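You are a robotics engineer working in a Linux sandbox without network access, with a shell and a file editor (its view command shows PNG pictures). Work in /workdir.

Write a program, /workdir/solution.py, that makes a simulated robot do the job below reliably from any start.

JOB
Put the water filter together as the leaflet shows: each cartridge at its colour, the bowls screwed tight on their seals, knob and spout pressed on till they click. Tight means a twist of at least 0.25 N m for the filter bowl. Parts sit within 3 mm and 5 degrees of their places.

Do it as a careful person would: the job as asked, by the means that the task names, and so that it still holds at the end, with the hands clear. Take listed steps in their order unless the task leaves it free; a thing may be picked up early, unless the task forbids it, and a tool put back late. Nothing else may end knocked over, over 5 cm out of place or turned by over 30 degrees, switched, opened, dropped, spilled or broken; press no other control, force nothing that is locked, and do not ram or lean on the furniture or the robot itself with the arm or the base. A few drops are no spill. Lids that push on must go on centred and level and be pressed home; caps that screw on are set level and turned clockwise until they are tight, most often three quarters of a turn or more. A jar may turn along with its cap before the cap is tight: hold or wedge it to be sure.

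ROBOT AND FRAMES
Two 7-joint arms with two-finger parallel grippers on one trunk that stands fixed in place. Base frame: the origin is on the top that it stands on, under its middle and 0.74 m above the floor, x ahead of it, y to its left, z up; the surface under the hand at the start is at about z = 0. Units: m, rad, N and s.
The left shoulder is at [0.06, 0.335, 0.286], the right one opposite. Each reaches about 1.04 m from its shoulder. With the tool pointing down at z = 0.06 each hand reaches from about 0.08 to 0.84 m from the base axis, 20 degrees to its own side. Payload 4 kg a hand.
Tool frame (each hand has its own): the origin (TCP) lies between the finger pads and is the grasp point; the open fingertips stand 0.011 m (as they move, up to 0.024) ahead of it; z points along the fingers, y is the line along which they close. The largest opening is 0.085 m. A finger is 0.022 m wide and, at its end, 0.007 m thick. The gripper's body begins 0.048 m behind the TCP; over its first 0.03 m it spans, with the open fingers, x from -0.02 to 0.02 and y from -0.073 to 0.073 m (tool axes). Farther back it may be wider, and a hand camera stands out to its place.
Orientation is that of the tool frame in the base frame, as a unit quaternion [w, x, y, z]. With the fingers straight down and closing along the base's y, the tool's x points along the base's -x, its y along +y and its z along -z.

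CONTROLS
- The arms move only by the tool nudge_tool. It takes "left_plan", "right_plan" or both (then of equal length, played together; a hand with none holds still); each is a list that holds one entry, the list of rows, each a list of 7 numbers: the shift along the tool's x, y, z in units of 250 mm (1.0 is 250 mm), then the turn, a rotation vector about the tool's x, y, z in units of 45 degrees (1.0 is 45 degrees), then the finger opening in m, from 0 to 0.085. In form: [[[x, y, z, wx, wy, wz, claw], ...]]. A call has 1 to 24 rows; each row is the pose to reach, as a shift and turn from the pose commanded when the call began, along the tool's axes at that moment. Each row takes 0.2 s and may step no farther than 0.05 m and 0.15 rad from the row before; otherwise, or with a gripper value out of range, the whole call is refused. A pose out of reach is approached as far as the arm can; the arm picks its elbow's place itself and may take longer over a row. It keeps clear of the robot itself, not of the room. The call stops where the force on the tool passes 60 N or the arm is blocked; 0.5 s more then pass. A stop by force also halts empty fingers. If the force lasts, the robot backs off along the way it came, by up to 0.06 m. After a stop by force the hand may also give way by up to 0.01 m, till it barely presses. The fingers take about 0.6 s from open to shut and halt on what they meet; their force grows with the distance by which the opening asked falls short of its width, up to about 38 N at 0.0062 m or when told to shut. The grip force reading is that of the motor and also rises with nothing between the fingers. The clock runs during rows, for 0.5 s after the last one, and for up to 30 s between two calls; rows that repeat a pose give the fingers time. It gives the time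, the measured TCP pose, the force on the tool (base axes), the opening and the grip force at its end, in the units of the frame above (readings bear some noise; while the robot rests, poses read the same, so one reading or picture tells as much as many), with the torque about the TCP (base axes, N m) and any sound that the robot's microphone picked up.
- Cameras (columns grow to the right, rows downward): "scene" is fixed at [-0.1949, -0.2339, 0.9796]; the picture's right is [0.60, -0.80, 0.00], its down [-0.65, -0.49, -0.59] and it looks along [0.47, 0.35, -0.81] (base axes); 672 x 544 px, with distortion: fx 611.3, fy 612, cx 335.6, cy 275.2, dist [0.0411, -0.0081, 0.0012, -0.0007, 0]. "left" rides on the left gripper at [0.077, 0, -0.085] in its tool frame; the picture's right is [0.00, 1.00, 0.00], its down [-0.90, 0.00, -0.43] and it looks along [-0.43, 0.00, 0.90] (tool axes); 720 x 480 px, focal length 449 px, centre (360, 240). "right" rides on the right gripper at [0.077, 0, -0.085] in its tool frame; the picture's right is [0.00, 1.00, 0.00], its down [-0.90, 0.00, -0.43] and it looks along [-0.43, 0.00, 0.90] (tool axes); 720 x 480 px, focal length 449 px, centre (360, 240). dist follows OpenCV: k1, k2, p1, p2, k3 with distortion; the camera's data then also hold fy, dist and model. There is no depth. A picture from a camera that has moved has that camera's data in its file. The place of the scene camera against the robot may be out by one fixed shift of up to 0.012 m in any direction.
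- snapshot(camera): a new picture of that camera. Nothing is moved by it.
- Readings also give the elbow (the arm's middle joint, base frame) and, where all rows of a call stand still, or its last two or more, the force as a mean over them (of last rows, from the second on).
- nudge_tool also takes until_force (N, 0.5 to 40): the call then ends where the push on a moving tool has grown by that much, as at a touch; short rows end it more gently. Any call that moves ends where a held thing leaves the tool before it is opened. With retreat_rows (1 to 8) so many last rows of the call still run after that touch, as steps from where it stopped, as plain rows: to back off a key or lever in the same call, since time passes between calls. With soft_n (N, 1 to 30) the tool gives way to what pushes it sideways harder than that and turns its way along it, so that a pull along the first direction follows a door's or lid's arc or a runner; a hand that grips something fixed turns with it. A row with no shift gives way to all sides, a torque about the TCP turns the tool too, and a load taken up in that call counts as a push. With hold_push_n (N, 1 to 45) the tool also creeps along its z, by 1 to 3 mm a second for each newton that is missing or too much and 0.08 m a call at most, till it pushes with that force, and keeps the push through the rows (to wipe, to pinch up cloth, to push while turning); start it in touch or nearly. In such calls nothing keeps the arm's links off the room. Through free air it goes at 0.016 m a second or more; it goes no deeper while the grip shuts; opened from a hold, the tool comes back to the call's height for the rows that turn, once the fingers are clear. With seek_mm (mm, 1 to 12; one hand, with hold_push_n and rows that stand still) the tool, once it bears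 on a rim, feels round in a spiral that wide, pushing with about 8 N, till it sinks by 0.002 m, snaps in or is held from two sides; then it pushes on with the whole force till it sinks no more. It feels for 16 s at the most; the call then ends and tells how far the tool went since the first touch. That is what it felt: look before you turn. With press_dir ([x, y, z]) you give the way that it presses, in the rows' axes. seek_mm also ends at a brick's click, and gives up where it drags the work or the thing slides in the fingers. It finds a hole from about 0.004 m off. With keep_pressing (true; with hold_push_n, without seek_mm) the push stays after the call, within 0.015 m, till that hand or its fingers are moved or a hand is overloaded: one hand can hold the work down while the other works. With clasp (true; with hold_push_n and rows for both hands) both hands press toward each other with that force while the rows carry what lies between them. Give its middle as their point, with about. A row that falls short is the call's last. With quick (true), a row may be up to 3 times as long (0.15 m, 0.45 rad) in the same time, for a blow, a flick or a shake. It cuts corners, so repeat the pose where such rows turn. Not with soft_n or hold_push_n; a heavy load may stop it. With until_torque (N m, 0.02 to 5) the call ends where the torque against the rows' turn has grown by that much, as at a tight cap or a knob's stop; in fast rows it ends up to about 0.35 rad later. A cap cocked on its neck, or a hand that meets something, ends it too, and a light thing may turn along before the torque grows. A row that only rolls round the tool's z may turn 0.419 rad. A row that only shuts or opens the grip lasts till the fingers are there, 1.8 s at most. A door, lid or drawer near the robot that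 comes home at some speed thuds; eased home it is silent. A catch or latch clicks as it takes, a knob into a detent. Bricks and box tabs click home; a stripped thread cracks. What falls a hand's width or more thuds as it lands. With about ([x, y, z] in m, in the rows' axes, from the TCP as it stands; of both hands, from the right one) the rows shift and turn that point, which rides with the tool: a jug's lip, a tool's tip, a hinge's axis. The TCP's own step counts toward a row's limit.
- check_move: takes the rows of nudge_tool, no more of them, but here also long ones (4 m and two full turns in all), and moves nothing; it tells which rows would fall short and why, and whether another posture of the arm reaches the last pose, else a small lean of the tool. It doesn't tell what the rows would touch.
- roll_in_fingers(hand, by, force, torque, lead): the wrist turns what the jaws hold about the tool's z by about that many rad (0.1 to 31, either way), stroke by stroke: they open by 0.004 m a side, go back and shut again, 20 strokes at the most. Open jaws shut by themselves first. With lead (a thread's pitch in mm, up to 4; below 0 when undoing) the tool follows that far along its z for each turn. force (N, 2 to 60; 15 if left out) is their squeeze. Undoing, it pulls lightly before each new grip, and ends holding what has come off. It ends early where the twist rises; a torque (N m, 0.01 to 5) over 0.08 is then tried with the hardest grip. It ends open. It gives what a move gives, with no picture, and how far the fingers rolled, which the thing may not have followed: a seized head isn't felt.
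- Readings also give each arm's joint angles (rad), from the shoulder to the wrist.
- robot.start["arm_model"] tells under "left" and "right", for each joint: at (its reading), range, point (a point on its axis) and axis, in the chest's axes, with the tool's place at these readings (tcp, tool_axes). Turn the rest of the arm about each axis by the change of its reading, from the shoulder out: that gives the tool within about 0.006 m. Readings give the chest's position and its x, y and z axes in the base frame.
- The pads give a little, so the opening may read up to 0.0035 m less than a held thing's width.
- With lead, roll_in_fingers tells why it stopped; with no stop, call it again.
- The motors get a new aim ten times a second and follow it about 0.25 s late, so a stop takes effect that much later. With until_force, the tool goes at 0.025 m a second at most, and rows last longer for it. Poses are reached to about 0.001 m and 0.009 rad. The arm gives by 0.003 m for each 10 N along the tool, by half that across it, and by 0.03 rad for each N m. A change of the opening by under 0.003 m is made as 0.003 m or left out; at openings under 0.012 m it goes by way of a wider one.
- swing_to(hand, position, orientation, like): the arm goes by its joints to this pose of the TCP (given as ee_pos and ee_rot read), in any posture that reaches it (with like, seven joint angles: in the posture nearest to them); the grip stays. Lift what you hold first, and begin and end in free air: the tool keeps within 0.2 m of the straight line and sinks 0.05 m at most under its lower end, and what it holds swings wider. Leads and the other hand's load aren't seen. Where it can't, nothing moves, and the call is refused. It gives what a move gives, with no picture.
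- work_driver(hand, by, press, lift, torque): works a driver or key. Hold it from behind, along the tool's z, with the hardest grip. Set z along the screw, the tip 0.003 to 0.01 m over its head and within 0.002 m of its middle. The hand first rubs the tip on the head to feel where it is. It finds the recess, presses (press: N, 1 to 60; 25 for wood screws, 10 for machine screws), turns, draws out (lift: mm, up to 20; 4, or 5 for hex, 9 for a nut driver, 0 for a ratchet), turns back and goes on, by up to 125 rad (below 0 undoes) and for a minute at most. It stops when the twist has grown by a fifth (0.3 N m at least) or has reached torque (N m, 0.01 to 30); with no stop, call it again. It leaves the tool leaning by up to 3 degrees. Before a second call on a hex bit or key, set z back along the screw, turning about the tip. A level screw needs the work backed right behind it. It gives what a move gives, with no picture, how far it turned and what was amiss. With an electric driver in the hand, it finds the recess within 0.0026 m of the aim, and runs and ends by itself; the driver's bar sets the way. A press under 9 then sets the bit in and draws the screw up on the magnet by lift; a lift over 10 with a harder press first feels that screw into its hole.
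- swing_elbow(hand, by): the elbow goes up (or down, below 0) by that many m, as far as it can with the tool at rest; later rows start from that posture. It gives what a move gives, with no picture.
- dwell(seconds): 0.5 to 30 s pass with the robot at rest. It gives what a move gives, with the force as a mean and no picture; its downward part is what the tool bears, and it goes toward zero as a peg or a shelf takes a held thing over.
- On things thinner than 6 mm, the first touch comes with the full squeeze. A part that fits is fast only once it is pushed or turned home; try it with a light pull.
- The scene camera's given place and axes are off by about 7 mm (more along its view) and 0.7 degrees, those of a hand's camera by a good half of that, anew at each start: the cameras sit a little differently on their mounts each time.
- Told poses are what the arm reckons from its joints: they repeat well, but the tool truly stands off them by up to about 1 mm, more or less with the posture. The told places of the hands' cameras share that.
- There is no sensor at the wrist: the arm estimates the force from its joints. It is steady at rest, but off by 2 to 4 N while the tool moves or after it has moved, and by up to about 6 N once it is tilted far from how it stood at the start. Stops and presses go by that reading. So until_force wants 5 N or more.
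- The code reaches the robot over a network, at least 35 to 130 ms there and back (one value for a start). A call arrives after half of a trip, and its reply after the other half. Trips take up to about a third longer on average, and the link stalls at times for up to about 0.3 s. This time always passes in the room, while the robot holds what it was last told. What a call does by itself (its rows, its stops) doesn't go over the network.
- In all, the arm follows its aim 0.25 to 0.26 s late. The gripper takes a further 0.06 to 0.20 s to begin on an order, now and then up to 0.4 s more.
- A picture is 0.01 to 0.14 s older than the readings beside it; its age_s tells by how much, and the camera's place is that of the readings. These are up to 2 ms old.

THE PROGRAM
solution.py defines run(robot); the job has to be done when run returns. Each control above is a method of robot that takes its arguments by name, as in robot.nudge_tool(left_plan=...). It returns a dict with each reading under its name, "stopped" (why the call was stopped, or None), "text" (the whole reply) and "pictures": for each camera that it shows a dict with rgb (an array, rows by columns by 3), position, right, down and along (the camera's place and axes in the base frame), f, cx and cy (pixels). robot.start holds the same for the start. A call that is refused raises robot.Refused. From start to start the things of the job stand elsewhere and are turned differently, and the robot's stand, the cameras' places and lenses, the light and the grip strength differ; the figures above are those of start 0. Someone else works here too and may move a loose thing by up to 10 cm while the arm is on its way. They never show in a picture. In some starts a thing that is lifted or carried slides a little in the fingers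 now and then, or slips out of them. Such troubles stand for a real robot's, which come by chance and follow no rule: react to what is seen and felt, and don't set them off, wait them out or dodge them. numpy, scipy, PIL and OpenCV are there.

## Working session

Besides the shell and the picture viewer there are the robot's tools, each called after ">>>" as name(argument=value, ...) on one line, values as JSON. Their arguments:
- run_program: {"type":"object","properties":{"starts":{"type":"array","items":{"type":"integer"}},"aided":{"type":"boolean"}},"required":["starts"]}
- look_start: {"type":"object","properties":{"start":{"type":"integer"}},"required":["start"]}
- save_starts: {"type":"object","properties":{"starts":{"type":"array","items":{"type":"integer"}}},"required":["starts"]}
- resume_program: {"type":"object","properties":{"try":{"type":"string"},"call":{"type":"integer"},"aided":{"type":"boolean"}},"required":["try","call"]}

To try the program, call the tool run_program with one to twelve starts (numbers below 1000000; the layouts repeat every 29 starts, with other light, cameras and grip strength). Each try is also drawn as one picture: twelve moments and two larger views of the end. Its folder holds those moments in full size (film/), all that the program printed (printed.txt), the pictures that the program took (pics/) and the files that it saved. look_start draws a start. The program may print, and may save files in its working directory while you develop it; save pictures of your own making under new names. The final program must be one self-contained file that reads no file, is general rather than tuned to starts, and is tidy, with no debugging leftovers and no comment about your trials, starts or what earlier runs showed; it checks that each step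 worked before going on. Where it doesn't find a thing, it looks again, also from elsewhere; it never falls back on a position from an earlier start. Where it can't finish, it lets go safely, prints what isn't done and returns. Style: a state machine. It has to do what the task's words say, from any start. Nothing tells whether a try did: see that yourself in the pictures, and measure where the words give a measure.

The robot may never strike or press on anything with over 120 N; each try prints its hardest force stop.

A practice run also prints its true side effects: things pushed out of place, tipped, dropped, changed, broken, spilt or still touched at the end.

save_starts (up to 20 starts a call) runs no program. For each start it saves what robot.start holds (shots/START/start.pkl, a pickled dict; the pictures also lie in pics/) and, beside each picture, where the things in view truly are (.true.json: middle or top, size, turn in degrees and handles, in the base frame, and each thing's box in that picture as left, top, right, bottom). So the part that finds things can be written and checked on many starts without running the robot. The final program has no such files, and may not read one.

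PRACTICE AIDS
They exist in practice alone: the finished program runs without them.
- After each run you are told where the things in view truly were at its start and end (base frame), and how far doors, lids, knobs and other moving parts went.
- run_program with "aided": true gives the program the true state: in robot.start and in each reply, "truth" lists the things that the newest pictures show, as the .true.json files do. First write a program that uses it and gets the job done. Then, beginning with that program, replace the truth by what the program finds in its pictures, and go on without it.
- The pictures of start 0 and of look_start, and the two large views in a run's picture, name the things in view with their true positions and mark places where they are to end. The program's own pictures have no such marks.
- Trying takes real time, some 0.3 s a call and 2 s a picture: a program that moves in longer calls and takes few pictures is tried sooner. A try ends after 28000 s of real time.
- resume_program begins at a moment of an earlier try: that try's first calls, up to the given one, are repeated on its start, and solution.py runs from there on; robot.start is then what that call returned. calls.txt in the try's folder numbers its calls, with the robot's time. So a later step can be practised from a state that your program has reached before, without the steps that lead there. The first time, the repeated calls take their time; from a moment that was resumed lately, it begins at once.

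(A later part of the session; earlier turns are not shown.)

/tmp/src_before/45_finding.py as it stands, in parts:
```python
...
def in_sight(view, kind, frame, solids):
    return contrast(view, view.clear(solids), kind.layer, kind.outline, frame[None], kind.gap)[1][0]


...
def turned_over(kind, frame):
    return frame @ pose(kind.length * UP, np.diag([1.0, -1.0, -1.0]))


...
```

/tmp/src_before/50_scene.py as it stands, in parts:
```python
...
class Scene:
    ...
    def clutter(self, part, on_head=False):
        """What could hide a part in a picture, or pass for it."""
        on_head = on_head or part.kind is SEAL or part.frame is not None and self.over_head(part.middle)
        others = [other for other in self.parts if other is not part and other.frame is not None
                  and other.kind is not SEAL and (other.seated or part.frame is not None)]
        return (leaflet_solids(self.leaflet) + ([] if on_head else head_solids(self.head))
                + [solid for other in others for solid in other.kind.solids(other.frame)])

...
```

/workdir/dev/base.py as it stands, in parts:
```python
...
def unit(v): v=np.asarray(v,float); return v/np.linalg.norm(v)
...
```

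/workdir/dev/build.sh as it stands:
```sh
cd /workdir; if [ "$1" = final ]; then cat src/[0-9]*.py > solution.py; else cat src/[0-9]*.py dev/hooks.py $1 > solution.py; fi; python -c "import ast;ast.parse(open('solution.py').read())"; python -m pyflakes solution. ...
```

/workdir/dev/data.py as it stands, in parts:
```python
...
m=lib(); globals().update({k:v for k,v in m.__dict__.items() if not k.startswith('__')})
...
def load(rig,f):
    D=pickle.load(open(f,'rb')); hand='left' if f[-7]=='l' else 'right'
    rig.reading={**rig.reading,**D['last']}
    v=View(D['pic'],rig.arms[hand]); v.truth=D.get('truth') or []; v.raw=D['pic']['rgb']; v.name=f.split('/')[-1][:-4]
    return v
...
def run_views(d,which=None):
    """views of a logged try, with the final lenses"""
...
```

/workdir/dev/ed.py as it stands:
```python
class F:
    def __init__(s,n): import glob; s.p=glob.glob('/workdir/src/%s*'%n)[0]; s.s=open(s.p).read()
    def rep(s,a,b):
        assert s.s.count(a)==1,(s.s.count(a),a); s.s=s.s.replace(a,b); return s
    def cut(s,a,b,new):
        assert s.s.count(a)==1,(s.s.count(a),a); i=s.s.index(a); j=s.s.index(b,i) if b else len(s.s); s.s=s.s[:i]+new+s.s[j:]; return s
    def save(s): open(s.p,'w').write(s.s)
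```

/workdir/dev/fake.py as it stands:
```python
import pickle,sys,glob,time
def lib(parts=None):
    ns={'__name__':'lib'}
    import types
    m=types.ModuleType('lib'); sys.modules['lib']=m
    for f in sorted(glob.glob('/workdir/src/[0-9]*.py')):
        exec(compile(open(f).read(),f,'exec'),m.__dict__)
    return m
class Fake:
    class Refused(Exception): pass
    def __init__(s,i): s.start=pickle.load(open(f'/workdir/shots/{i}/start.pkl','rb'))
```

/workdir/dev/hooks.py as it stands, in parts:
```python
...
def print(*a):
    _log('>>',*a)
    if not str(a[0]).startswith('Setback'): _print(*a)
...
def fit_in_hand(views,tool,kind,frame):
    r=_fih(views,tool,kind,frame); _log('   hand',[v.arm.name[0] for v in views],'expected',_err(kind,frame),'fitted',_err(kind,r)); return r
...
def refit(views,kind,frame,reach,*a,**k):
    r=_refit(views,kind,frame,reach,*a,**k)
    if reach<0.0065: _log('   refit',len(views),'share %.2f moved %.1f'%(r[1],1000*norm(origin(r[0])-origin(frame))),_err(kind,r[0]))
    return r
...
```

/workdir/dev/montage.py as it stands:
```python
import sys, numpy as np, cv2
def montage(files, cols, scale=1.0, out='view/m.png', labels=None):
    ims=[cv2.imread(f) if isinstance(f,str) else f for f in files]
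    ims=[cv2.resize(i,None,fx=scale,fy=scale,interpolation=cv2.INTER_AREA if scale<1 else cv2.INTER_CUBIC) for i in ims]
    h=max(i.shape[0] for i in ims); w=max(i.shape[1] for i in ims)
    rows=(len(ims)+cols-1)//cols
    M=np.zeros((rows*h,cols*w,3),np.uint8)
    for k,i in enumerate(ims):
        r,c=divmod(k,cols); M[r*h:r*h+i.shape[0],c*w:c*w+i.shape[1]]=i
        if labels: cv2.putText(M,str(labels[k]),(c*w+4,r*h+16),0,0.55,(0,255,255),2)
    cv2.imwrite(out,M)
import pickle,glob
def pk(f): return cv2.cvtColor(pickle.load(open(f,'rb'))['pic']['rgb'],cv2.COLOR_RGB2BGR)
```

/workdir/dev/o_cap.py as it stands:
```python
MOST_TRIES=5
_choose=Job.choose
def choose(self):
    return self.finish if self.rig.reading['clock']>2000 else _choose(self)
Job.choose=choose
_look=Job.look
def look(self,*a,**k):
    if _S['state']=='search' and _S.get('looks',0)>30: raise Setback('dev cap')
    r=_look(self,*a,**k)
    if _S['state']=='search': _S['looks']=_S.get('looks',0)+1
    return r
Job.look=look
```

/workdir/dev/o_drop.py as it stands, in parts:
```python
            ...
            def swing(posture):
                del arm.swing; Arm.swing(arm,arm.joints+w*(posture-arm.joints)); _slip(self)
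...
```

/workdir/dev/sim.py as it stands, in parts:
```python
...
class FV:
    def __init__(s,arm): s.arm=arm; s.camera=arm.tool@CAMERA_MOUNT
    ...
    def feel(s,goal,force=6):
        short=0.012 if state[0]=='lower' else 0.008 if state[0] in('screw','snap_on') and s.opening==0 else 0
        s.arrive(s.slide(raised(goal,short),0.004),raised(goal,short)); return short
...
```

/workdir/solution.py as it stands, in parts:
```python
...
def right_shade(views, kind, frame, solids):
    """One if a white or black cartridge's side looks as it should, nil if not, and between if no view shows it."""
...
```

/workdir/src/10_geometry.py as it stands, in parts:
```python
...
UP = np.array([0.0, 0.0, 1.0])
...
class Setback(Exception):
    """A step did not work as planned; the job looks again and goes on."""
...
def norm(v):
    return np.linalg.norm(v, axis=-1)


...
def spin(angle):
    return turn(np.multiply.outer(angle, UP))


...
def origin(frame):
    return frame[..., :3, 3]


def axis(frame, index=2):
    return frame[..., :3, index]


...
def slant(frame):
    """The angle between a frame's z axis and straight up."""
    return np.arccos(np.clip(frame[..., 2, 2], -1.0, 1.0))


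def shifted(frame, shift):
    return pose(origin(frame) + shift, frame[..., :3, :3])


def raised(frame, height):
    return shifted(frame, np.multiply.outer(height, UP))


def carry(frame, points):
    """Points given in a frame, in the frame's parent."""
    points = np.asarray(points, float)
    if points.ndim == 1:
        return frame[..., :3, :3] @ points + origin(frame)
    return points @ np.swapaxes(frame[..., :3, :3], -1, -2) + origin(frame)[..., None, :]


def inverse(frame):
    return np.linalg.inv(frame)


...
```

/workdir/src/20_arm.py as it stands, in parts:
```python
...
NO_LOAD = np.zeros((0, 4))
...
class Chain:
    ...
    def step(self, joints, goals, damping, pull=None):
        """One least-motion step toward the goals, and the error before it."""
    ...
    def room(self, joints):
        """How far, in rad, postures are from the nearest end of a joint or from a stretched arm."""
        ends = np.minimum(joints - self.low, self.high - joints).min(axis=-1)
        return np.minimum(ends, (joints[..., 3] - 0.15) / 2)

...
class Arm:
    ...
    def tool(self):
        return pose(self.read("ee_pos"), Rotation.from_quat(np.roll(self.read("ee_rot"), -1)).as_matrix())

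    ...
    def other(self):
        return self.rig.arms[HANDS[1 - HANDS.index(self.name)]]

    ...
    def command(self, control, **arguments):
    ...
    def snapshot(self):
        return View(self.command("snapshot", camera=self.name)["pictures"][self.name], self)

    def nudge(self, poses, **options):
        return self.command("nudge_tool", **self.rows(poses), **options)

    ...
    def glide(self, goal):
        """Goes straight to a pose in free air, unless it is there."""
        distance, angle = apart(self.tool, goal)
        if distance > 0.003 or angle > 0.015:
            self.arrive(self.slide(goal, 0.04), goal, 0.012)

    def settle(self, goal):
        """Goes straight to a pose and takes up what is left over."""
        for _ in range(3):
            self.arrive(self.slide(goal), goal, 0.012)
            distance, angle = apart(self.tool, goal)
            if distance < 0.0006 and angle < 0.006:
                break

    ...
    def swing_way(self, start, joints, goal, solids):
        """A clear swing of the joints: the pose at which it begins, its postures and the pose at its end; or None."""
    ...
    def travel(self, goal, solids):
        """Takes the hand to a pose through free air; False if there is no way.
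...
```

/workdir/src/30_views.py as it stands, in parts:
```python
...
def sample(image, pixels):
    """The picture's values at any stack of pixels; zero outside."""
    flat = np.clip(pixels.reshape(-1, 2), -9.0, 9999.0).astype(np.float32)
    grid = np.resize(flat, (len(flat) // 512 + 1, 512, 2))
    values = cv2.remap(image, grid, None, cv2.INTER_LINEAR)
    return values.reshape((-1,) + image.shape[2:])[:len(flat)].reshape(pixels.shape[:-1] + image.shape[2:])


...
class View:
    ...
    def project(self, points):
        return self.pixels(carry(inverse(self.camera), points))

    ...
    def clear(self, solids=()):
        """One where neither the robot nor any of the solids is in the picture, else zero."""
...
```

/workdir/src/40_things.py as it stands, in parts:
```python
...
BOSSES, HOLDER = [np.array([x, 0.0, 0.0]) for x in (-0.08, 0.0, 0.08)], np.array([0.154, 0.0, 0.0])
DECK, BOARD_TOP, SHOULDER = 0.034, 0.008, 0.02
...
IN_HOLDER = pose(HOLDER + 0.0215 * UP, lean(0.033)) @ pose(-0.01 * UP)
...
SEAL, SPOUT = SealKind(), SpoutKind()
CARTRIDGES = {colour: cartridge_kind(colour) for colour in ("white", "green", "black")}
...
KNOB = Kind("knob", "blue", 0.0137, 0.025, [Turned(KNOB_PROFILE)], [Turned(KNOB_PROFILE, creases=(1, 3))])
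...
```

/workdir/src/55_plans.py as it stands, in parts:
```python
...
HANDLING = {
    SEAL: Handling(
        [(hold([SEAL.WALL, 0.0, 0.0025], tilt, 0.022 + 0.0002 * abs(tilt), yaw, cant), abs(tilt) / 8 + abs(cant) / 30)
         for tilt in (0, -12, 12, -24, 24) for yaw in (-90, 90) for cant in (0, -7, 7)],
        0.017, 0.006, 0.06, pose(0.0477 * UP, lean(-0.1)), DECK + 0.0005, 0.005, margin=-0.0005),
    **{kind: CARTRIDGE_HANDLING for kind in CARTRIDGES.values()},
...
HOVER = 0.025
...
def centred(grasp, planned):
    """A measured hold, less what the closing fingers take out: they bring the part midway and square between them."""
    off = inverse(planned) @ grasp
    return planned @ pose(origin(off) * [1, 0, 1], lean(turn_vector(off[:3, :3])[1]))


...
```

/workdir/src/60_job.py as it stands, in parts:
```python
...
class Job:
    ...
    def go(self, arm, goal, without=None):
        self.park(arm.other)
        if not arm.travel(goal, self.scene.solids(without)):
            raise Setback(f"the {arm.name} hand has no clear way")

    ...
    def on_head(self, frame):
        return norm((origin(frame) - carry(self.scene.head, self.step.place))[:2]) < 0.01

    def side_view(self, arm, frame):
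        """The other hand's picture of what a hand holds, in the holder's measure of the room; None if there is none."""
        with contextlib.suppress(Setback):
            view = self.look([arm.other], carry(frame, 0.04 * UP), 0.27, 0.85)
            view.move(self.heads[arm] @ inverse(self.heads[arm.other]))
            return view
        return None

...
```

View /workdir/view/m.png

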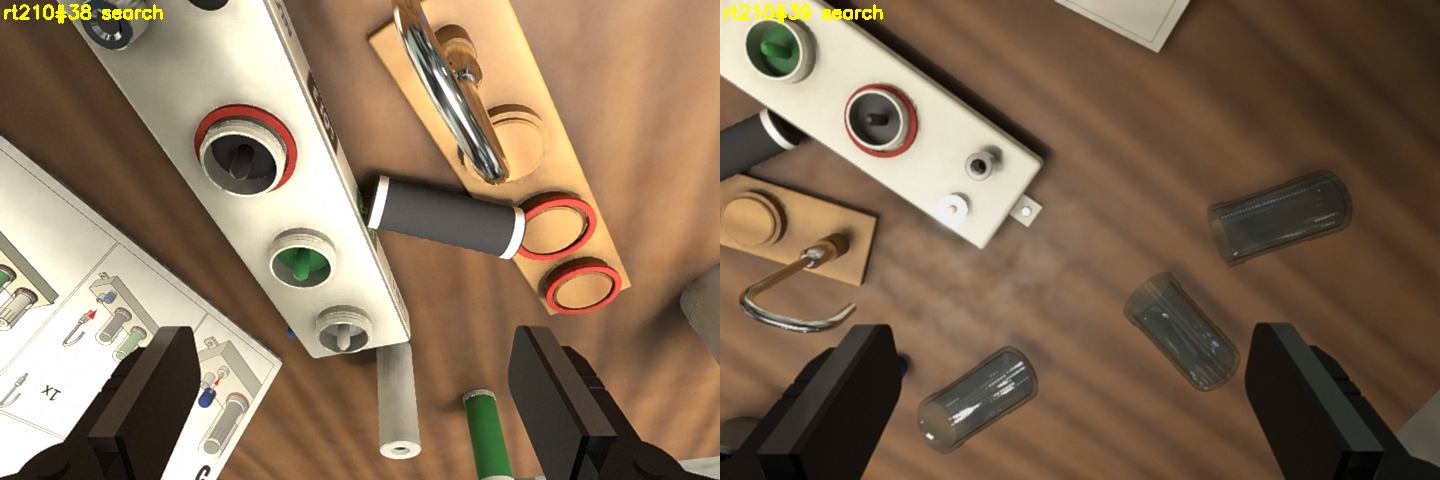

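```bash
cd /workdir/dev && cat > q13.py <<'EOF'
from data import *
import json
out=[]
around = axis(spin(np.arange(16) * np.pi / 8), 0)
dirs=sorted(glob.glob('/workdir/runs/03[679]_*'))
for d in dirs:
    name=os.path.basename(d)
    if not os.path.exists(d+'/meta.pkl'): continue
    try:
        for v in run_views(name,lambda x:x['state'] in('examine','search','take_stock') and (x['step'] is None or 'cartridge' in x['step'])):
            x=v.meta
            if x['leaflet'] is None: continue
            S=Scene(v.arm.rig); S.head=x['heads']['right']; S.leaflet=x['leaflet']; S.board=x['board']
            for p,(n,f,s) in zip(S.parts,x['parts']): p.frame,p.seated=f,s
            for p in S.parts:
                if p.kind.name in('white cartridge','black cartridge') and p.frame is not None and not p.seated:
                    T=[t for t in v.truth if p.kind.name in t['name']]
                    if not T or norm(p.middle-T[0]['centre'])>0.008: continue
                    cl=S.clutter(p); kind=p.kind; frame=p.frame
                    points=carry(frame, kind.core[1:4, None] + kind.radius * around); pixels=v.project(points)
                    facing = np.sum(around @ frame[:3, :3].T * unit(origin(v.camera) - points), axis=-1) > 0.15
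                    ok=facing&(sample(v.clear(cl),pixels)>.99)
                    if ok.sum()>3: out.append((kind.name[0],float(np.median(sample(v.light,pixels)[ok])),float(np.median(sample(v.rgb,pixels)[ok])),round(float(np.degrees(slant(frame)))),v.name))
    except AssertionError as e: print(name,e)
pickle.dump(out,open('/tmp/shade.pkl','wb'))
for c in 'wb':
    a=np.array([o[1] for o in out if o[0]==c]); print(c,len(a),np.percentile(a,[0,1,5,25,50,75,95,99,100]).round(2))
print(sorted([o for o in out if o[0]=='w'],key=lambda o:o[1])[:8]); print(sorted([o for o in out if o[0]=='b'],key=lambda o:-o[1])[:8])
EOF
time python q13.py
```

```text
Traceback (most recent call last):
  File "/workdir/dev/q13.py", line 13, in <module>
    S=Scene(v.arm.rig); S.head=x['heads']['right']; S.leaflet=x['leaflet']; S.board=x['board']
                               ~~~~~~~~~~^^^^^^^^^
KeyError: 'right'

real	0m0.699s
user	0m0.811s
sys	0m0.075s
```

```bash
cd /workdir/dev && sed -i "s/if x\['leaflet'\] is None: continue/if x['leaflet'] is None or 'right' not in x['heads']: continue/" q13.py && time python q13.py
```

```text
w 76 [-0.28 -0.19 -0.03  0.06  0.18  0.34  0.7   0.79  0.88]
b 145 [-1.66 -1.56 -1.5  -1.35 -1.2  -0.96 -0.53 -0.34 -0.3 ]
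[('w', -0.2753627896308899, 72.734619140625, 0, '037_start207#39'), ('w', -0.1578657627105713, 88.76892852783203, 0, '037_start200#40'), ('w', -0.09816046059131622, 67.61479187011719, 0, '039_start219#19'), ('w', -0.0539744608104229, 88.29022216796875, 0, '036_start193#45'), ('w', -0.026253394782543182, 88.1416015625, 0, '036_start191#42'), ('w', -0.021028120070695877, 86.2794189453125, 0, '039_start219#20'), ('w', -0.007718951441347599, 98.017333984375, 0, '037_start198#51'), ('w', -0.0038997437804937363, 135.34503173828125, 0, '039_start210#50')]
[('b', -0.2997783422470093, 60.46319580078125, 90, '037_start202#56'), ('b', -0.33831140398979187, 64.69551086425781, 90, '037_start202#55'), ('b', -0.3519367277622223, 68.64901733398438, 90, '037_start202#62'), ('b', -0.37339818477630615, 50.806827545166016, 0, '036_start194#42'), ('b', -0.4086650013923645, 63.768959045410156, 90, '037_start202#61'), ('b', -0.4942426383495331, 59.25077438354492, 90, '037_start202#54'), ('b', -0.5124417543411255, 68.28683471679688, 90, '039_start210#59'), ('b', -0.519373893737793, 61.20460891723633, 90, '037_start202#63')]
real	0m13.450s
user	0m13.053s
sys	0m0.469s
```

```bash
cd /workdir/dev && cat > q13.py <<'EOF'
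from data import *
import json
out=[]
around = axis(spin(np.arange(16) * np.pi / 8), 0)
dirs=sorted(glob.glob('/workdir/runs/03[2679]_*'))
for d in dirs:
    name=os.path.basename(d)
    if not os.path.exists(d+'/meta.pkl'): continue
    try:
        M=pickle.load(open(d+'/meta.pkl','rb'))
        # best known frames
        known={}
        for x in M:
            for n,f,s in x['parts']:
                if f is not None and not s and n in('white cartridge','black cartridge'): known.setdefault(n,[]).append(f)
        last=[x for x in M if x['leaflet'] is not None and 'right' in x['heads'] and x['board'] is not None][0]
        for v in run_views(name,lambda x:any(t['name'] in('white cartridge','black cartridge') for t in x['truth'])):
            x=v.meta if v.meta['board'] is not None else last
            S=Scene(v.arm.rig); S.head=x['heads']['right']; S.leaflet=x['leaflet']; S.board=x['board']
            for p,(n,f,s) in zip(S.parts,x['parts']): p.frame,p.seated=f,s
            for p in S.parts:
                if p.kind.name in('white cartridge','black cartridge') and not p.seated:
                    T=[t for t in v.truth if p.kind.name in t['name']]
                    if not T: continue
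                    F=[f for f in known.get(p.kind.name,[]) if norm(carry(f,p.kind.middle)-T[0]['centre'])<0.008 and abs(np.degrees(slant(f))-90)-abs(T[0]['tilt']-90)<10]
                    if not F: continue
                    p.frame=F[-1]
                    cl=S.clutter(p); kind=p.kind
                    if in_sight(v,kind,p.frame,cl)<0.5: continue
                    frame,sh=refit([v],kind,p.frame,0.007,cl,True)
                    hs=np.array([.002,.005,.008,.096,.099,.102,.025,.04,.052,.064,.079])
                    points=carry(frame, hs[:,None,None]*UP + kind.radius * around); pixels=v.project(points)
                    facing = np.sum(around @ frame[:3, :3].T * unit(origin(v.camera) - points), axis=-1) > 0.3
                    ok=(facing&(sample(v.clear(cl),pixels)>.99))
                    L=np.where(ok,sample(v.light,pixels),np.nan)
                    if ok[6:].sum()>3:
                        side=np.nanmedian(L[6:]); col=np.nanmax([np.nanmedian(L[i]) if ok[i].any() else -9 for i in range(6)])
                        out.append((kind.name[0],round(float(side),2),round(float(col-side),2),round(float(np.degrees(slant(frame)))),v.name,round(float(sh),2)))
    except AssertionError as e: print(name,e)
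pickle.dump(out,open('/tmp/shade.pkl','wb'))
for c in 'wb':
  for k in (1,2):
    a=np.array([o[k] for o in out if o[0]==c]); print(c,k,len(a),np.percentile(a,[0,1,5,25,50,75,95,99,100]).round(2))
import matplotlib; matplotlib.use('Agg'); import matplotlib.pyplot as P
for c,col in zip('wb','rk'):
    a=np.array([o[1:3] for o in out if o[0]==c]); P.plot(a[:,0],np.maximum(a[:,1],-.5),col+'.',ms=3)
P.grid(); P.savefig('/workdir/view/m.png')
EOF
time python q13.py
```

```text
Traceback (most recent call last):
  File "/workdir/dev/q13.py", line 16, in <module>
    last=[x for x in M if x['leaflet'] is not None and 'right' in x['heads'] and x['board'] is not None][0]
         ~~~~~~~~~~~~~~~~~~~~~~~~~~~~~~~~~~~~~~~~~~~~~~~~~~~~~~~~~~~~~~~~~~~~~~~~~~~~~~~~~~~~~~~~~~~~~~~^^^
IndexError: list index out of range

real	0m0.628s
user	0m0.728s
sys	0m0.091s
```

```bash
cd /workdir/dev && sed -i "s/except AssertionError as e/except (AssertionError,IndexError,KeyError) as e/" q13.py && time python q13.py 2>&1 | tail -20
```

```text
032_start157 list index out of range
032_start161 list index out of range
032_start165 list index out of range
w 1 225 [-0.18 -0.05  0.03  0.21  0.38  0.52  0.77  0.86  0.93]
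w 2 225 [-0.3  -0.26 -0.15  0.04  0.12  0.17  0.26  0.38  0.42]
b 1 361 [-1.71 -1.6  -1.5  -1.34 -1.19 -1.   -0.48 -0.3  -0.16]
b 2 361 [0.39 0.82 0.97 1.31 1.42 1.48 1.59 1.69 1.86]
Traceback (most recent call last):
  File "/workdir/dev/q13.py", line 44, in <module>
    import matplotlib; matplotlib.use('Agg'); import matplotlib.pyplot as P
    ^^^^^^^^^^^^^^^^^
ModuleNotFoundError: No module named 'matplotlib'
real	2m7.713s
user	3m2.056s
sys	0m3.085s
```

```bash
cd /workdir/dev && python -c "
import pickle,numpy as np
o=pickle.load(open('/tmp/shade.pkl','rb'))
for c in 'wb':
    a=sorted([(round(x[2]-x[1],2),)+x for x in o if x[0]==c])
    print(a[:4],a[-4:],sep='\n')
"
```

```text
[(-0.93, 'w', 0.93, -0.0, 90, '039_start216#33', 0.83), (-0.9, 'w', 0.9, 0.0, 90, '039_start216#36', 0.9), (-0.87, 'w', 0.74, -0.13, 0, '037_start203#37', 0.88), (-0.85, 'w', 0.87, 0.02, 90, '039_start216#34', 0.84)]
[(0.22, 'w', 0.03, 0.25, 0, '036_start197#43', 0.87), (0.24, 'w', -0.02, 0.22, 0, '039_start210#60', 0.98), (0.39, 'w', -0.18, 0.21, 0, '037_start200#40', 0.93), (0.4, 'w', -0.0, 0.4, 0, '037_start199#8', 0.58)]
[(1.19, 'b', -0.62, 0.57, 0, '036_start193#53', 0.05), (1.21, 'b', -0.16, 1.05, 90, '039_start210#38', 0.62), (1.34, 'b', -0.29, 1.05, 90, '039_start210#47', 0.71), (1.43, 'b', -0.41, 1.02, 90, '039_start210#50', 0.71)]
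[(3.13, 'b', -1.34, 1.79, 0, '036_start191#44', 0.86), (3.14, 'b', -1.44, 1.7, 0, '039_start215#56', 0.89), (3.3, 'b', -1.71, 1.59, 0, '037_start207#44', 0.86), (3.48, 'b', -1.62, 1.86, 0, '039_start210#12', 0.81)]
```

```bash
cd /workdir/runs; grep -n -A90 "FORCED SLIP" 039_start213/log.txt | awk '/spout/{f=1} f' | cut -c1-170 | head -120
```

```text
75- 241.3 examine [spout] #25
76- 246.7    measure 2 0.85 
77- 246.7    err [-0.4, 0.5, 0.0] tilt 2/2 yawerr 0
78- 246.7 plan  #27
79- 246.7    right hold [8.0, 0.0, 128.0] tilt -0 on head cpu 0.2
80- 246.7 pick  #27
81- 250.5    swing 
82- 253.8    swing 
83- 256.9    swing 
84- 259.8    swing 
85- 262.7    swing 
86- 264.0    offset [0.7, -1.4, 0.0] err [0.3, -0.9, 0.0] tilt 2/2 yawerr 0
87- 268.2    feel short 0.6 z 138.9
88- 272.6    hangs False [0.36, 1.0] [([0.208, 0.296, 0.016], 0)]
89- 274.0    width 0.0081 36.4
90- 274.0 bring  #29
91- 276.5   !! thud None 
92: 276.5    FORCED SLIP at [231.0, 144.0, 219.0]
93- 276.5 >> Setback in bring: forced.
94- 276.5    LOSE spout err [-1.7, -11.9, -33.0] tilt 2/6 yawerr 1
95- 276.5 recover  #29
96- 277.3 search  #29
97- 292.1    swing 
98- 294.5    swing 
99- 297.2    swing 
100- 305.2    swing 
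101- 308.9    lost []
102- 308.9 examine [spout] #36
103- 316.6    measure 2 0.71 
104- 316.6    err [-0.5, -0.0, -1.2] tilt 93/93 yawerr 178
105- 316.6 plan  #38
106- 316.6    left hold [-0.0, -18.0, 51.0] tilt -0 on head cpu 0.3
107- 316.6 pick  #38
108- 328.2    swing 
109- 329.5    offset [0.2, 0.3, -0.0] err [-0.3, 0.3, -1.2] tilt 93/93 yawerr 178
110- 333.7    feel short 0.5 z 26.0
111- 334.7 >> Setback in pick: the fingers closed to 0.017 m, which is not the spout.
112- 334.7 recover  #39
113- 337.7 examine [spout] #39
114- 343.3    measure 2 0.70 
115- 343.3    err [-0.1, 0.1, -6.6] tilt 88/93 yawerr 179
116- 343.3 plan  #41
117- 343.3 >> Setback in plan: no hand can bring the spout to its place.
118- 343.3 recover  #41
119- 344.9 examine [spout] #41
120- 348.7    swing 
121- 352.3    swing 
122- 355.3    swing 
123- 358.1    swing 
124- 360.9    swing 
125- 363.4    measure 2 0.62 
126- 363.4    err [0.5, -1.4, -0.2] tilt 93/93 yawerr 179
127- 363.4 plan  #43
128- 363.4    right hold [0.0, -20.0, 85.0] tilt 45 on head cpu 0.3
129- 363.4 pick  #43
130- 371.6    offset [0.3, 0.6, 0.0] err [0.7, -0.8, -0.2] tilt 93/93 yawerr 179
131- 377.3    feel short 0.8 z 25.6
132- 379.9    width 0.0081 36.6
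133- 379.9 bring  #44
134- 384.9    swing 
135- 388.2    swing 
136- 389.1 lower  #44
137- 393.3    hand ['l'] expected err [0.1, -1.4, 0.4] tilt 0/1 yawerr -0 fitted err [0.6, -1.5, -0.6] tilt 1/1 yawerr -0
138- 397.8    feel short 26.7 z 137.4
139- 401.3    hand ['l'] expected err [0.6, -1.4, -0.8] tilt 0/1 yawerr -0 fitted err [-1.7, -0.8, -27.8] tilt 5/1 yawerr -0
140- 404.6    feel short 30.9 z 167.1
141- 409.4    hand ['l'] expected err [1.4, -1.8, -28.1] tilt 0/5 yawerr -0 fitted err [-0.3, -1.3, -28.5] tilt 1/5 yawerr -0
142- 414.3    feel short 2.9 z 138.9
143- 416.6 examine [spout] #50
144- 422.0    swing 
145- 424.8    swing 
146- 427.7    swing 
147- 430.5    swing 
148- 437.6    measure 2 0.28 
149- 442.4    measure 3 0.24 
150- 447.7    swing 
151- 451.0    swing 
152- 451.0    measure 4 0.25 
153- 451.0    LOSE spout err [259.6, 928.9, 844.5] tilt 0/93 yawerr 78
154- 451.0 >> Setback in examine: the pictures of the spout don't agree.
155- 451.0 recover  #54
156- 453.9 search  #54
157- 463.4    swing 
158- 466.2    swing 
159- 469.1    swing 
160- 472.3    swing 
161- 475.2    swing 
162- 487.2    swing 
163- 489.9    swing 
164- 492.5    swing 
165- 508.9    swing 
166- 529.1    swing 
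167- 532.1    swing 
168- 555.8    LOSE white cartridge err [-1.6, 0.7, 0.0] tilt 0/0
169- 555.8    LOSE black cartridge err [1.1, -0.1, 0.0] tilt 0/0
170- 555.8    LOSE bowl err [2.1, -3.9, 0.5] tilt 90/90 yawerr 180
171- 555.8    LOSE bowl err [-1.3, -3.4, 0.5] tilt 90/90 yawerr -180
172- 555.8    LOSE bowl err [0.6, -1.4, 0.5] tilt 90/90 yawerr -0
173- 555.8    lost ['white cartridge', 'black cartridge', 'bowl', 'bowl', 'bowl', 'spout']
174- 555.8 finish  #76
175- 559.4    swing 
176- 563.0    swing 
177- 567.1    swing 
178- 567.1 >> Not done: spout, finding the white cartridge, finding the black cartridge, finding the bowl, finding the bowl, finding the bowl, finding the spout.
```

```bash
cd /workdir/runs; awk '/examine \[spout/{f=1} f' 039_start217/log.txt | cut -c1-170 | head -70;  echo; awk '/examine \[spout/{f=1} f' 039_start219/log.txt | cut -c1-170 | head -50
```

```text
 229.1 examine [spout] #26
 233.1    measure 2 0.80 
 233.1    err [0.9, -1.0, 0.0] tilt 2/2 yawerr 3
 233.1 plan  #28
 233.1    right hold [8.0, 0.0, 128.0] tilt -0 on head cpu 0.2
 233.1 pick  #28
 238.1    offset [-0.2, 0.4, 0.0] err [0.7, -0.6, 0.0] tilt 2/2 yawerr 3
 244.6    feel short 1.3 z 138.0
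 250.5    hangs False [0.45, 1.0] [([0.249, 0.204, 0.016], 0)]
 251.7    width 0.0081 53.2
 252.9    FORCED SLIP at [203.0, 79.0, 188.0]
 252.9 >> Setback in bring: forced.
 252.9    LOSE spout err [-2.3, -10.6, -34.0] tilt 2/6 yawerr 1
 252.9 recover  #30
 254.6 search  #30
 259.0    lost []
 259.0 examine [spout] #32
 263.1    measure 2 0.76 
 263.1    err [-5.6, 2.9, -4.8] tilt 9/9 yawerr -12
 263.1 plan  #34
 263.1    right hold [8.0, 0.0, 128.0] tilt -0 on head cpu 0.2
 263.1 pick  #34
 266.3    offset [-0.7, -0.4, 0.0] err [-6.4, 2.5, -4.8] tilt 9/9 yawerr -12
 272.0    feel short 1.2 z 145.9
 274.6    width 0.0081 52.6
 274.6 bring  #35
 277.7 lower  #35
 283.2    hand ['l'] expected err [0.6, 1.2, -5.8] tilt 1/1 yawerr -1 fitted err [-0.9, 0.8, -0.4] tilt 0/1 yawerr -1
 287.2    feel short 37.6 z 185.2
 290.0    hand ['l'] expected err [-4.3, 0.6, 2.8] tilt 0/5 yawerr -1 fitted err [-5.0, 0.6, -4.8] tilt 0/5 yawerr -1
 293.7    feel short 45.1 z 199.1
 296.4    hand ['l'] expected err [-5.4, -0.3, -4.6] tilt 0/5 yawerr -0 fitted err [-4.7, 0.1, -8.4] tilt 1/5 yawerr 0
 301.1    feel short 21.7 z 179.3
 304.8    hand ['l'] expected err [-5.4, -0.1, -8.2] tilt 0/5 yawerr 0 fitted err [-5.9, 0.0, -8.1] tilt 1/5 yawerr 0
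 308.7    feel short 21.9 z 178.9
 311.2 >> Setback in lower: the spout does not go down into its place.
 311.2 recover  #43
 315.7    swing 
 317.9    swing 
 321.5   !!  None reach
 321.5    feel short 6.0 z 123.9
 321.5    LOSE spout err [-199.4, 91.5, -73.8] tilt 9/5 yawerr 59
 324.7 search  #43
 334.4    swing 
 337.1    swing 
 339.9    swing 
 342.8    lost []
 342.8 examine [spout] #45
 351.1    swing 
 353.6    swing 
 356.2    swing 
 356.2    LOSE seal err [-302.4, 6.4, -3.6] tilt 1/125
 356.2    err [-1.1, 0.3, -1.2] tilt 93/93 yawerr 179
 356.2 search  #47
 359.8    swing 
 362.8    swing 
 365.7    swing 
 367.7    LOSE seal err [-274.0, 80.1, -2.0] tilt 1/125
 367.7    LOSE seal err [-245.2, 154.2, -1.9] tilt 1/125
 391.3    LOSE black cartridge err [-5.1, 26.1, 0.0] tilt 0/0
 403.5    swing 
 406.6    swing 
 410.3    swing 
 413.6    swing 
 416.8    swing 
 436.9    swing 
 439.4    swing 
 439.4    LOSE spout err [-1.1, 0.3, -1.2] tilt 93/93 yawerr 179
 473.0    swing 
 476.0    swing 
```

```bash
cd /workdir/runs; grep -h "refused" */log.txt | cut -c1-420 | sort | uniq -c | sort -rn | head -20; grep -l "refused" */log.txt; grep -h ">> " 03[67]*/log.txt | cut -c8-150 | sort | uniq -c | sort -rn
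```

```text
      1  341.9 >> Setback in bring: swing_to was refused: it found no way there; nothing moved.
039_start218/log.txt
     22 >> The water filter is put together.
      3 >> Setback in plan: no hand can bring the knob to its place.
      2 >> Setback in pick: the white cartridge is not where it was.
      2 >> Setback in pick: the part slipped out of the left hand.
      2 >> Setback in pick: the bowl is not where it was.
      1 >> Setback in pick: the part slipped out of the right hand.
      1 >> Setback in pick: the fingers met something on their way to the white cartridge.
      1 >> Setback in examine: the pictures of the black cartridge don't agree.
      1 >> Setback in bring: the part slipped out of the left hand.
```

```bash
cd /workdir/dev && cat > /tmp/e2.py <<'EOF'
from ed import F
f=F('45')
f.cut("def right_shade(","def turned_over(",'''def right_shade(views, kind, frame, solids):
    """One if a white or black cartridge looks as it should, nil if not, and between if no view tells.

    Light and shade make their sides much alike, but only the black one is darker than its own collars.
    """
    if kind not in (CARTRIDGES["white"], CARTRIDGES["black"]):
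        return 1.0
    around = axis(spin(np.arange(16) * np.pi / 8), 0)
    heights = np.array([0.025, 0.04, 0.052, 0.064, 0.079, 0.002, 0.005, 0.008, 0.096, 0.099, 0.102])
    points, sides, collars = carry(frame, heights[:, None, None] * UP + kind.radius * around), [], []
    for view in views:
        pixels = view.project(points)
        facing = np.sum(around @ frame[:3, :3].T * unit(origin(view.camera) - points), axis=-1) > 0.25
        light, shown = sample(view.light, pixels), facing & (sample(view.clear(solids), pixels) > 0.99)
        if shown[:5].sum() > 3 and shown[5:].any():
            sides.append(np.median(light[:5][shown[:5]]))
            collars.append(max(np.median(ring[seen]) for ring, seen in zip(light[5:], shown[5:]) if seen.any()))
    if not sides:
        return 0.65
    ringed = np.mean(collars) - np.mean(sides) > 0.55
    return float(ringed if kind is CARTRIDGES["black"] else not ringed and np.mean(sides) > -0.5)


''')
f.rep('''    for slide, reach, doubt in [(0.0, 0.0015, 0.0), (0.0, 0.007, 0.05)] + [(0.008 * n, 0.007, 0.1) for n in (1, 2, 3)]:
''','''    for slide, reach, doubt in [(0.0, 0.0015, 0.0)] + [(0.008 * n, 0.007, 0.05 + 0.03 * n) for n in range(4)]:
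''').save()

f=F('50')
f.rep('''        return slant(spout) < 0.14 and norm(origin(inverse(self.board @ IN_HOLDER) @ spout)) < 0.01
''','''        """Whether the spout's stem is in the holder, be it only a little way."""
        offset = carry(inverse(self.board), origin(spout)) - HOLDER
        return slant(spout) < 0.5 and norm(offset[:2]) < 0.015 and offset[2] < 0.04
''').save()

f=F('55')
f.rep('''    The fingers come in at opening and read width on the part. The part's end first meets the head at height entry
    and comes to rest in the pose seat, or at most slack higher; once it is fast, it stands at height home.
''','''    The fingers come in at opening and read one of the widths on the part. The part's end first meets the head at
    height entry and comes to rest in the pose seat, or at most slack higher; once it is fast, it stands at height home.
''')
f.rep("def __init__(self, holds, opening, width, entry","def __init__(self, holds, opening, widths, entry")
f.rep("self.opening, self.width, self.entry, self.seat, self.home = opening, width, entry, seat, home","self.opening, self.widths, self.entry, self.seat, self.home = opening, np.array(widths), entry, seat, home")
f.rep("0.05, 0.034, 0.06,","0.05, [0.034], 0.06,").rep("0.017, 0.006, 0.06,","0.017, [0.006], 0.06,").rep("0.072, 0.055, DECK","0.072, [0.055], DECK").rep("0.042, 0.027, 0.053,","0.042, [0.027], 0.053,").rep("0.028, 0.008, 0.056,","0.028, [0.008, 0.017], 0.056,")
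f.rep("handling.width, NO_LOAD","handling.widths[0], NO_LOAD").save()

f=F('60')
f.rep("return abs(arm.width - HANDLING[self.step.kind].width) < 0.0035","return np.abs(arm.width - HANDLING[self.step.kind].widths).min() < 0.0035")
f.rep("HANDLING[self.step.kind].width - 0.009","HANDLING[self.step.kind].widths[0] - 0.009")
f.cut("    def lower(self):","        part.frame, part.seated = move.target, self.on_head",'''    def measure_hold(self, arm, picked, from_aside):
        """The hand's pose in the held part's frame, as the pictures show it."""
        kind, held, views = self.step.kind, arm.tool @ inverse(picked), [arm.snapshot()]
        if from_aside and (view := self.side_view(arm, held)):
            views = [view] if kind is SPOUT else views + [view]
        seen = inverse(fit_in_hand(views, arm.tool, kind, held)) @ arm.tool
        return seen if kind is SEAL else centred(seen, picked)

    def sink(self, arm, goal):
        """Lowers the held part until it bears on something; returns whether that is at the goal's height."""
        kind, deepest = self.step.kind, raised(goal, -0.012)
        height = arm.feel(deepest) - 0.012
        if height > HANDLING[kind].slack and kind in (KNOB, SPOUT) and self.on_head(self.move.target):
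            arm.push(10, seek_mm=4)
            height = arm.tool[2, 3] - goal[2, 3]
        return -0.008 < height < HANDLING[kind].slack

    def lower(self):
        """Measures how the part sits in the fingers, lowers it until it rests, and lets go."""
        move, part, kind, arm = self.move, self.step.part, self.step.kind, self.move.arm
        picked = move.grasp
        for number, aside in enumerate((0.0, 0.0, 0.0025, -0.0025)):
            move.grasp = self.measure_hold(arm, picked, kind is SPOUT or number)
            goal = move.target @ move.grasp
            goal = shifted(goal, aside * unit(np.cross(axis(goal, 1), UP)))
            arm.settle(raised(goal, move.drop + 0.01 - HOVER))
            if self.sink(arm, goal):
                break
            arm.settle(raised(goal, move.drop))
        else:
            raise Setback(f"the {kind.name} does not go down into its place")
''')
f.rep('''        down = (inverse(arm.tool)[:3, :3] @ -UP).tolist()
''','')
f.rep("arm.nudge(np.tile(arm.tool, (5, 1, 1)), hold_push_n=force, press_dir=down)","arm.push(force)")
f.save()

f=F('20')
f.rep('''    def play(self, path,''','''    def push(self, force, **options):
        """Creeps straight down until it pushes with that force."""
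        self.nudge(np.tile(self.tool, (5, 1, 1)), hold_push_n=force, press_dir=(-self.tool[2, :3]).tolist(), **options)

    def play(self, path,''')
f.rep('''            raise Setback(f"{control} was refused: {refusal}") from None''','''            raise Refusal(f"{control} was refused: {refusal}") from None''')
f.rep('''    def swing_way(self, start, joints, goal, solids):''','''    def swing_way(self, start, joints, goal, solids, detours=DETOURS):''')
f.rep('''        pairs, chance = np.argsort(out_costs[:, None] + in_costs, axis=None), np.random.default_rng(0)
        for number, detour in enumerate((0.0, 0.0, 0.15, 0.3, 0.3, 0.5, 0.5) if room[0] > 0 and len(pairs) else ()):
''','''        pairs, chance = np.argsort(out_costs[:, None] + in_costs, axis=None), np.random.default_rng(0)
        for number, detour in enumerate(detours if room[0] > 0 and len(pairs) else ()):
''')
f.rep("WRIST_BACK = 0.3095\n","WRIST_BACK = 0.3095\nDETOURS = (0.0, 0.0, 0.15, 0.3, 0.3, 0.5, 0.5)\n")
f.rep("    def travel(self, goal, solids):","    def travel(self, goal, solids, detours=DETOURS):")
f.rep('''        Along a path of the tool the arm drifts from its upright posture; where it would go too far, it swings instead.
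        """
        solids = solids + self.other.chain.solids(self.other.joints)
''','''        Along a path of the tool the arm drifts from its upright posture; where it would go too far, it swings instead.
        If the robot refuses a swing, one with a wider detour is tried.
        """
        things, solids = solids, solids + self.other.chain.solids(self.other.joints)
''')
f.rep('''self.swing_way(self.tool, self.joints, goal, solids)):
                self.parked = False
                self.glide(way[0])
                for posture in way[1]:
                    self.swing(posture)
''','''self.swing_way(self.tool, self.joints, goal, solids, detours)):
                self.parked = False
                self.glide(way[0])
                try:
                    for posture in way[1]:
                        self.swing(posture)
                except Refusal:
                    return self.travel(goal, things, detours[3:])
''')
f.save()
F('10').rep('''class Slip(Setback):''','''class Refusal(Setback):
    """The robot has not taken a command."""


class Slip(Setback):''').save()
EOF
PYTHONPATH=. python /tmp/e2.py && sh build.sh "dev/o_cap.py" && cat sim.py | head -80
```

```text
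# whole job on the kinematic robot with vision replaced by the truth
from kin import *
from v4 import shot_truth
import lib as L
KINDS={k.name:k for k in [SEAL,*CARTRIDGES.values(),BOWL,KNOB,SPOUT]}
HEADS=pickle.load(open('/workdir/dev/heads.pkl','rb'))
def world(n,rng=None):
    T=list({(t['name'],tuple(t['centre'])):t for t in shot_truth(n)}.values()); W={'parts':[]}
    get=lambda s:[t for t in T if s in t['name']]
    l=get('leaflet')[0]; W['leaflet']=pose(np.array(l['centre'])*[1,1,0],spin(np.radians(l['yaw'])))
    sp=get('spout')[0]; b=pose(np.array(sp['centre'])*[1,1,0],spin(np.radians(sp['yaw']-90)))@pose([-.154-.031,0,0])
    if get('board'): t=get('board')[0]; b=pose(np.array(t['centre'])*[1,1,0],spin(np.radians(t['yaw'])))@pose([-.032,0,0])
    W['board']=b
    P=[(SEAL,b@pose(x+SHOULDER*UP)) for x in BOSSES]
    for c,k in CARTRIDGES.items(): P.append((k,pose(np.array(get(c)[0]['centre'])*[1,1,0])))
    for t in get('bowl'):
        c=np.array(t['centre'])
        P.append((BOWL,(pose(c*[1,1,0]+BOWL.radius*UP,spin(np.radians(t['yaw']+90))@lean(-np.pi/2)) if 60<t['tilt']<120 else pose(c,lean(np.radians(t['tilt']))))@pose(-BOWL.middle)))
    P.append((KNOB,pose(np.array(get('knob')[0]['centre'])*[1,1,0]) if get('knob') else b@pose([.23,-.03,0])))
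    P.append((SPOUT,b@IN_HOLDER)); W['parts']=P
    if n in HEADS: W['head']=HEADS[n]
    else:
        C=[pose([x,y,0],spin(-np.pi/2)) for x in (.345,.395) for y in (.09,.14,.19,.24)]
        W['head']=max(C,key=lambda H:min(clearance(carry(f,k.balls()[:,:3]),k.balls()[:,3],head_solids(H)) for k,f in P)-.05*abs(carry(inverse(H),origin(b))[0]))
    if rng is not None:
        i=rng.integers(3,10); k,f=P[i]
        for _ in range(50):
            c=carry(f,k.middle)*[1,1,0]; a=rng.uniform(0,7); g=pose(c+rng.uniform(.04,.1)*np.array([np.cos(a),np.sin(a),0]),spin(rng.normal()*.6))@pose(-c)@f
            S=head_solids(W['head'])+board_solids(b)+leaflet_solids(W['leaflet'])+MAST+[s for j,(q,h) in enumerate(P) if j!=i for s in q.solids(h)]+[Rod([.06,y,0],[.06,y,.3],.06) for y in(-.335,.335)]
            if clearance(carry(g,k.balls()[:,:3]),k.balls()[:,3],S)>.01 and carry(g,k.middle)[0]>0: P[i]=(k,g); break
    return W
class FV:
    def __init__(s,arm): s.arm=arm; s.camera=arm.tool@CAMERA_MOUNT
    def shows(s,p,m): return np.ones(len(p),bool)
    def move(s,c): pass
def simulate(n,seed=None,verbose=False,edit=None):
    W=world(n,None if seed is None else np.random.default_rng(seed))
    if edit: edit(W)
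    k=Kin(n); j=Job(k); out=[]; S=j.scene; stats=dict(wall=1,hand=1)
    Arm.snapshot=lambda s:FV(s)
    L.find_head=lambda v:W['head']; L.find_leaflet=lambda v,h:W['leaflet']; L.fit=lambda v,s,f,*a,**kk:(W['head'],1.)
    L.neck_colours=lambda v,h:dict(zip(('white','green','black'),NECKS))
    def update(s,views,bar=0):
        if s.board is None:
            s.board=W['board']
            for p,(q,f) in zip(s.parts,W['parts']): p.frame=f
    Scene.update=update; Scene.follow_board=lambda s,v:None
    L.measure=lambda v,kind,f,s:(1.,f,True); L.in_sight=lambda *a:0; L.fit_in_hand=lambda v,t,kind,f:f; L.sits=lambda *a:True; L.hangs=lambda *a:False
    def say(*a):
        out.append(a[0])
        if verbose: print('   >>',*a)
    L.print=say
    real=Block(W['head'],[-1.5,.394,0],[1.5,1,1.2]); put=k.put
    def watch(h,q):
        q0=k.r[h+'_joint angles']; Q=np.linspace(q0,q,8) if watch.swing else q[None]; put(h,q); c=k.ch[h]
        stats['wall']=min(stats['wall'],clearance(c.link_balls(Q),.055,[real]).min())
        B=hand_balls(.085); stats['hand']=min(stats['hand'],clearance(carry(c.forward(Q)[0],B[:,:3]),B[:,3],[real]).min())
    watch.swing=False; k.put=watch
    def feel(s,goal,force=6):
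        short=0.012 if state[0]=='lower' else 0.008 if state[0] in('screw','snap_on') and s.opening==0 else 0
        s.arrive(s.slide(raised(goal,short),0.004),raised(goal,short)); return short
    Arm.feel=feel; state=['']
    f=j.survey; bad=0; t0=time.process_time(); notes=[]
    while f and bad<4:
        state[0]=f.__name__; t1=time.process_time()
        k.width=HANDLING[j.step.kind].width if j.step and state[0] in('pick','bring','lower','screw') else 0
        try:
            g=f()
            if state[0]=='plan':
                m=j.move; note='%s %s tilt %.0f %s cpu %.0f'%(j.step.name,m.arm.name,np.degrees(np.arctan2(-m.grasp[0,2],-m.grasp[2,2])),'' if j.on_head(m.target) else 'STAGING',time.process_time()-t1)
                if verbose: print('  ',note)
                if not j.on_head(m.target): notes.append('staged '+j.step.kind.name)
            f=g
        except Setback as e:
            say('%s: %s'%(state[0],e)); bad+=1
            if j.step: j.step.part.troubles+=1
            f=j.recover
    print(n,seed,'t %.0f cpu %.0f swings %d wall %.3f hand %.3f'%(k.r['clock'],time.process_time()-t0,k.swings,stats['wall'],stats['hand']),notes,[o for o in out if 'put together' not in o],flush=True)
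    return j
if __name__=='__main__':
```

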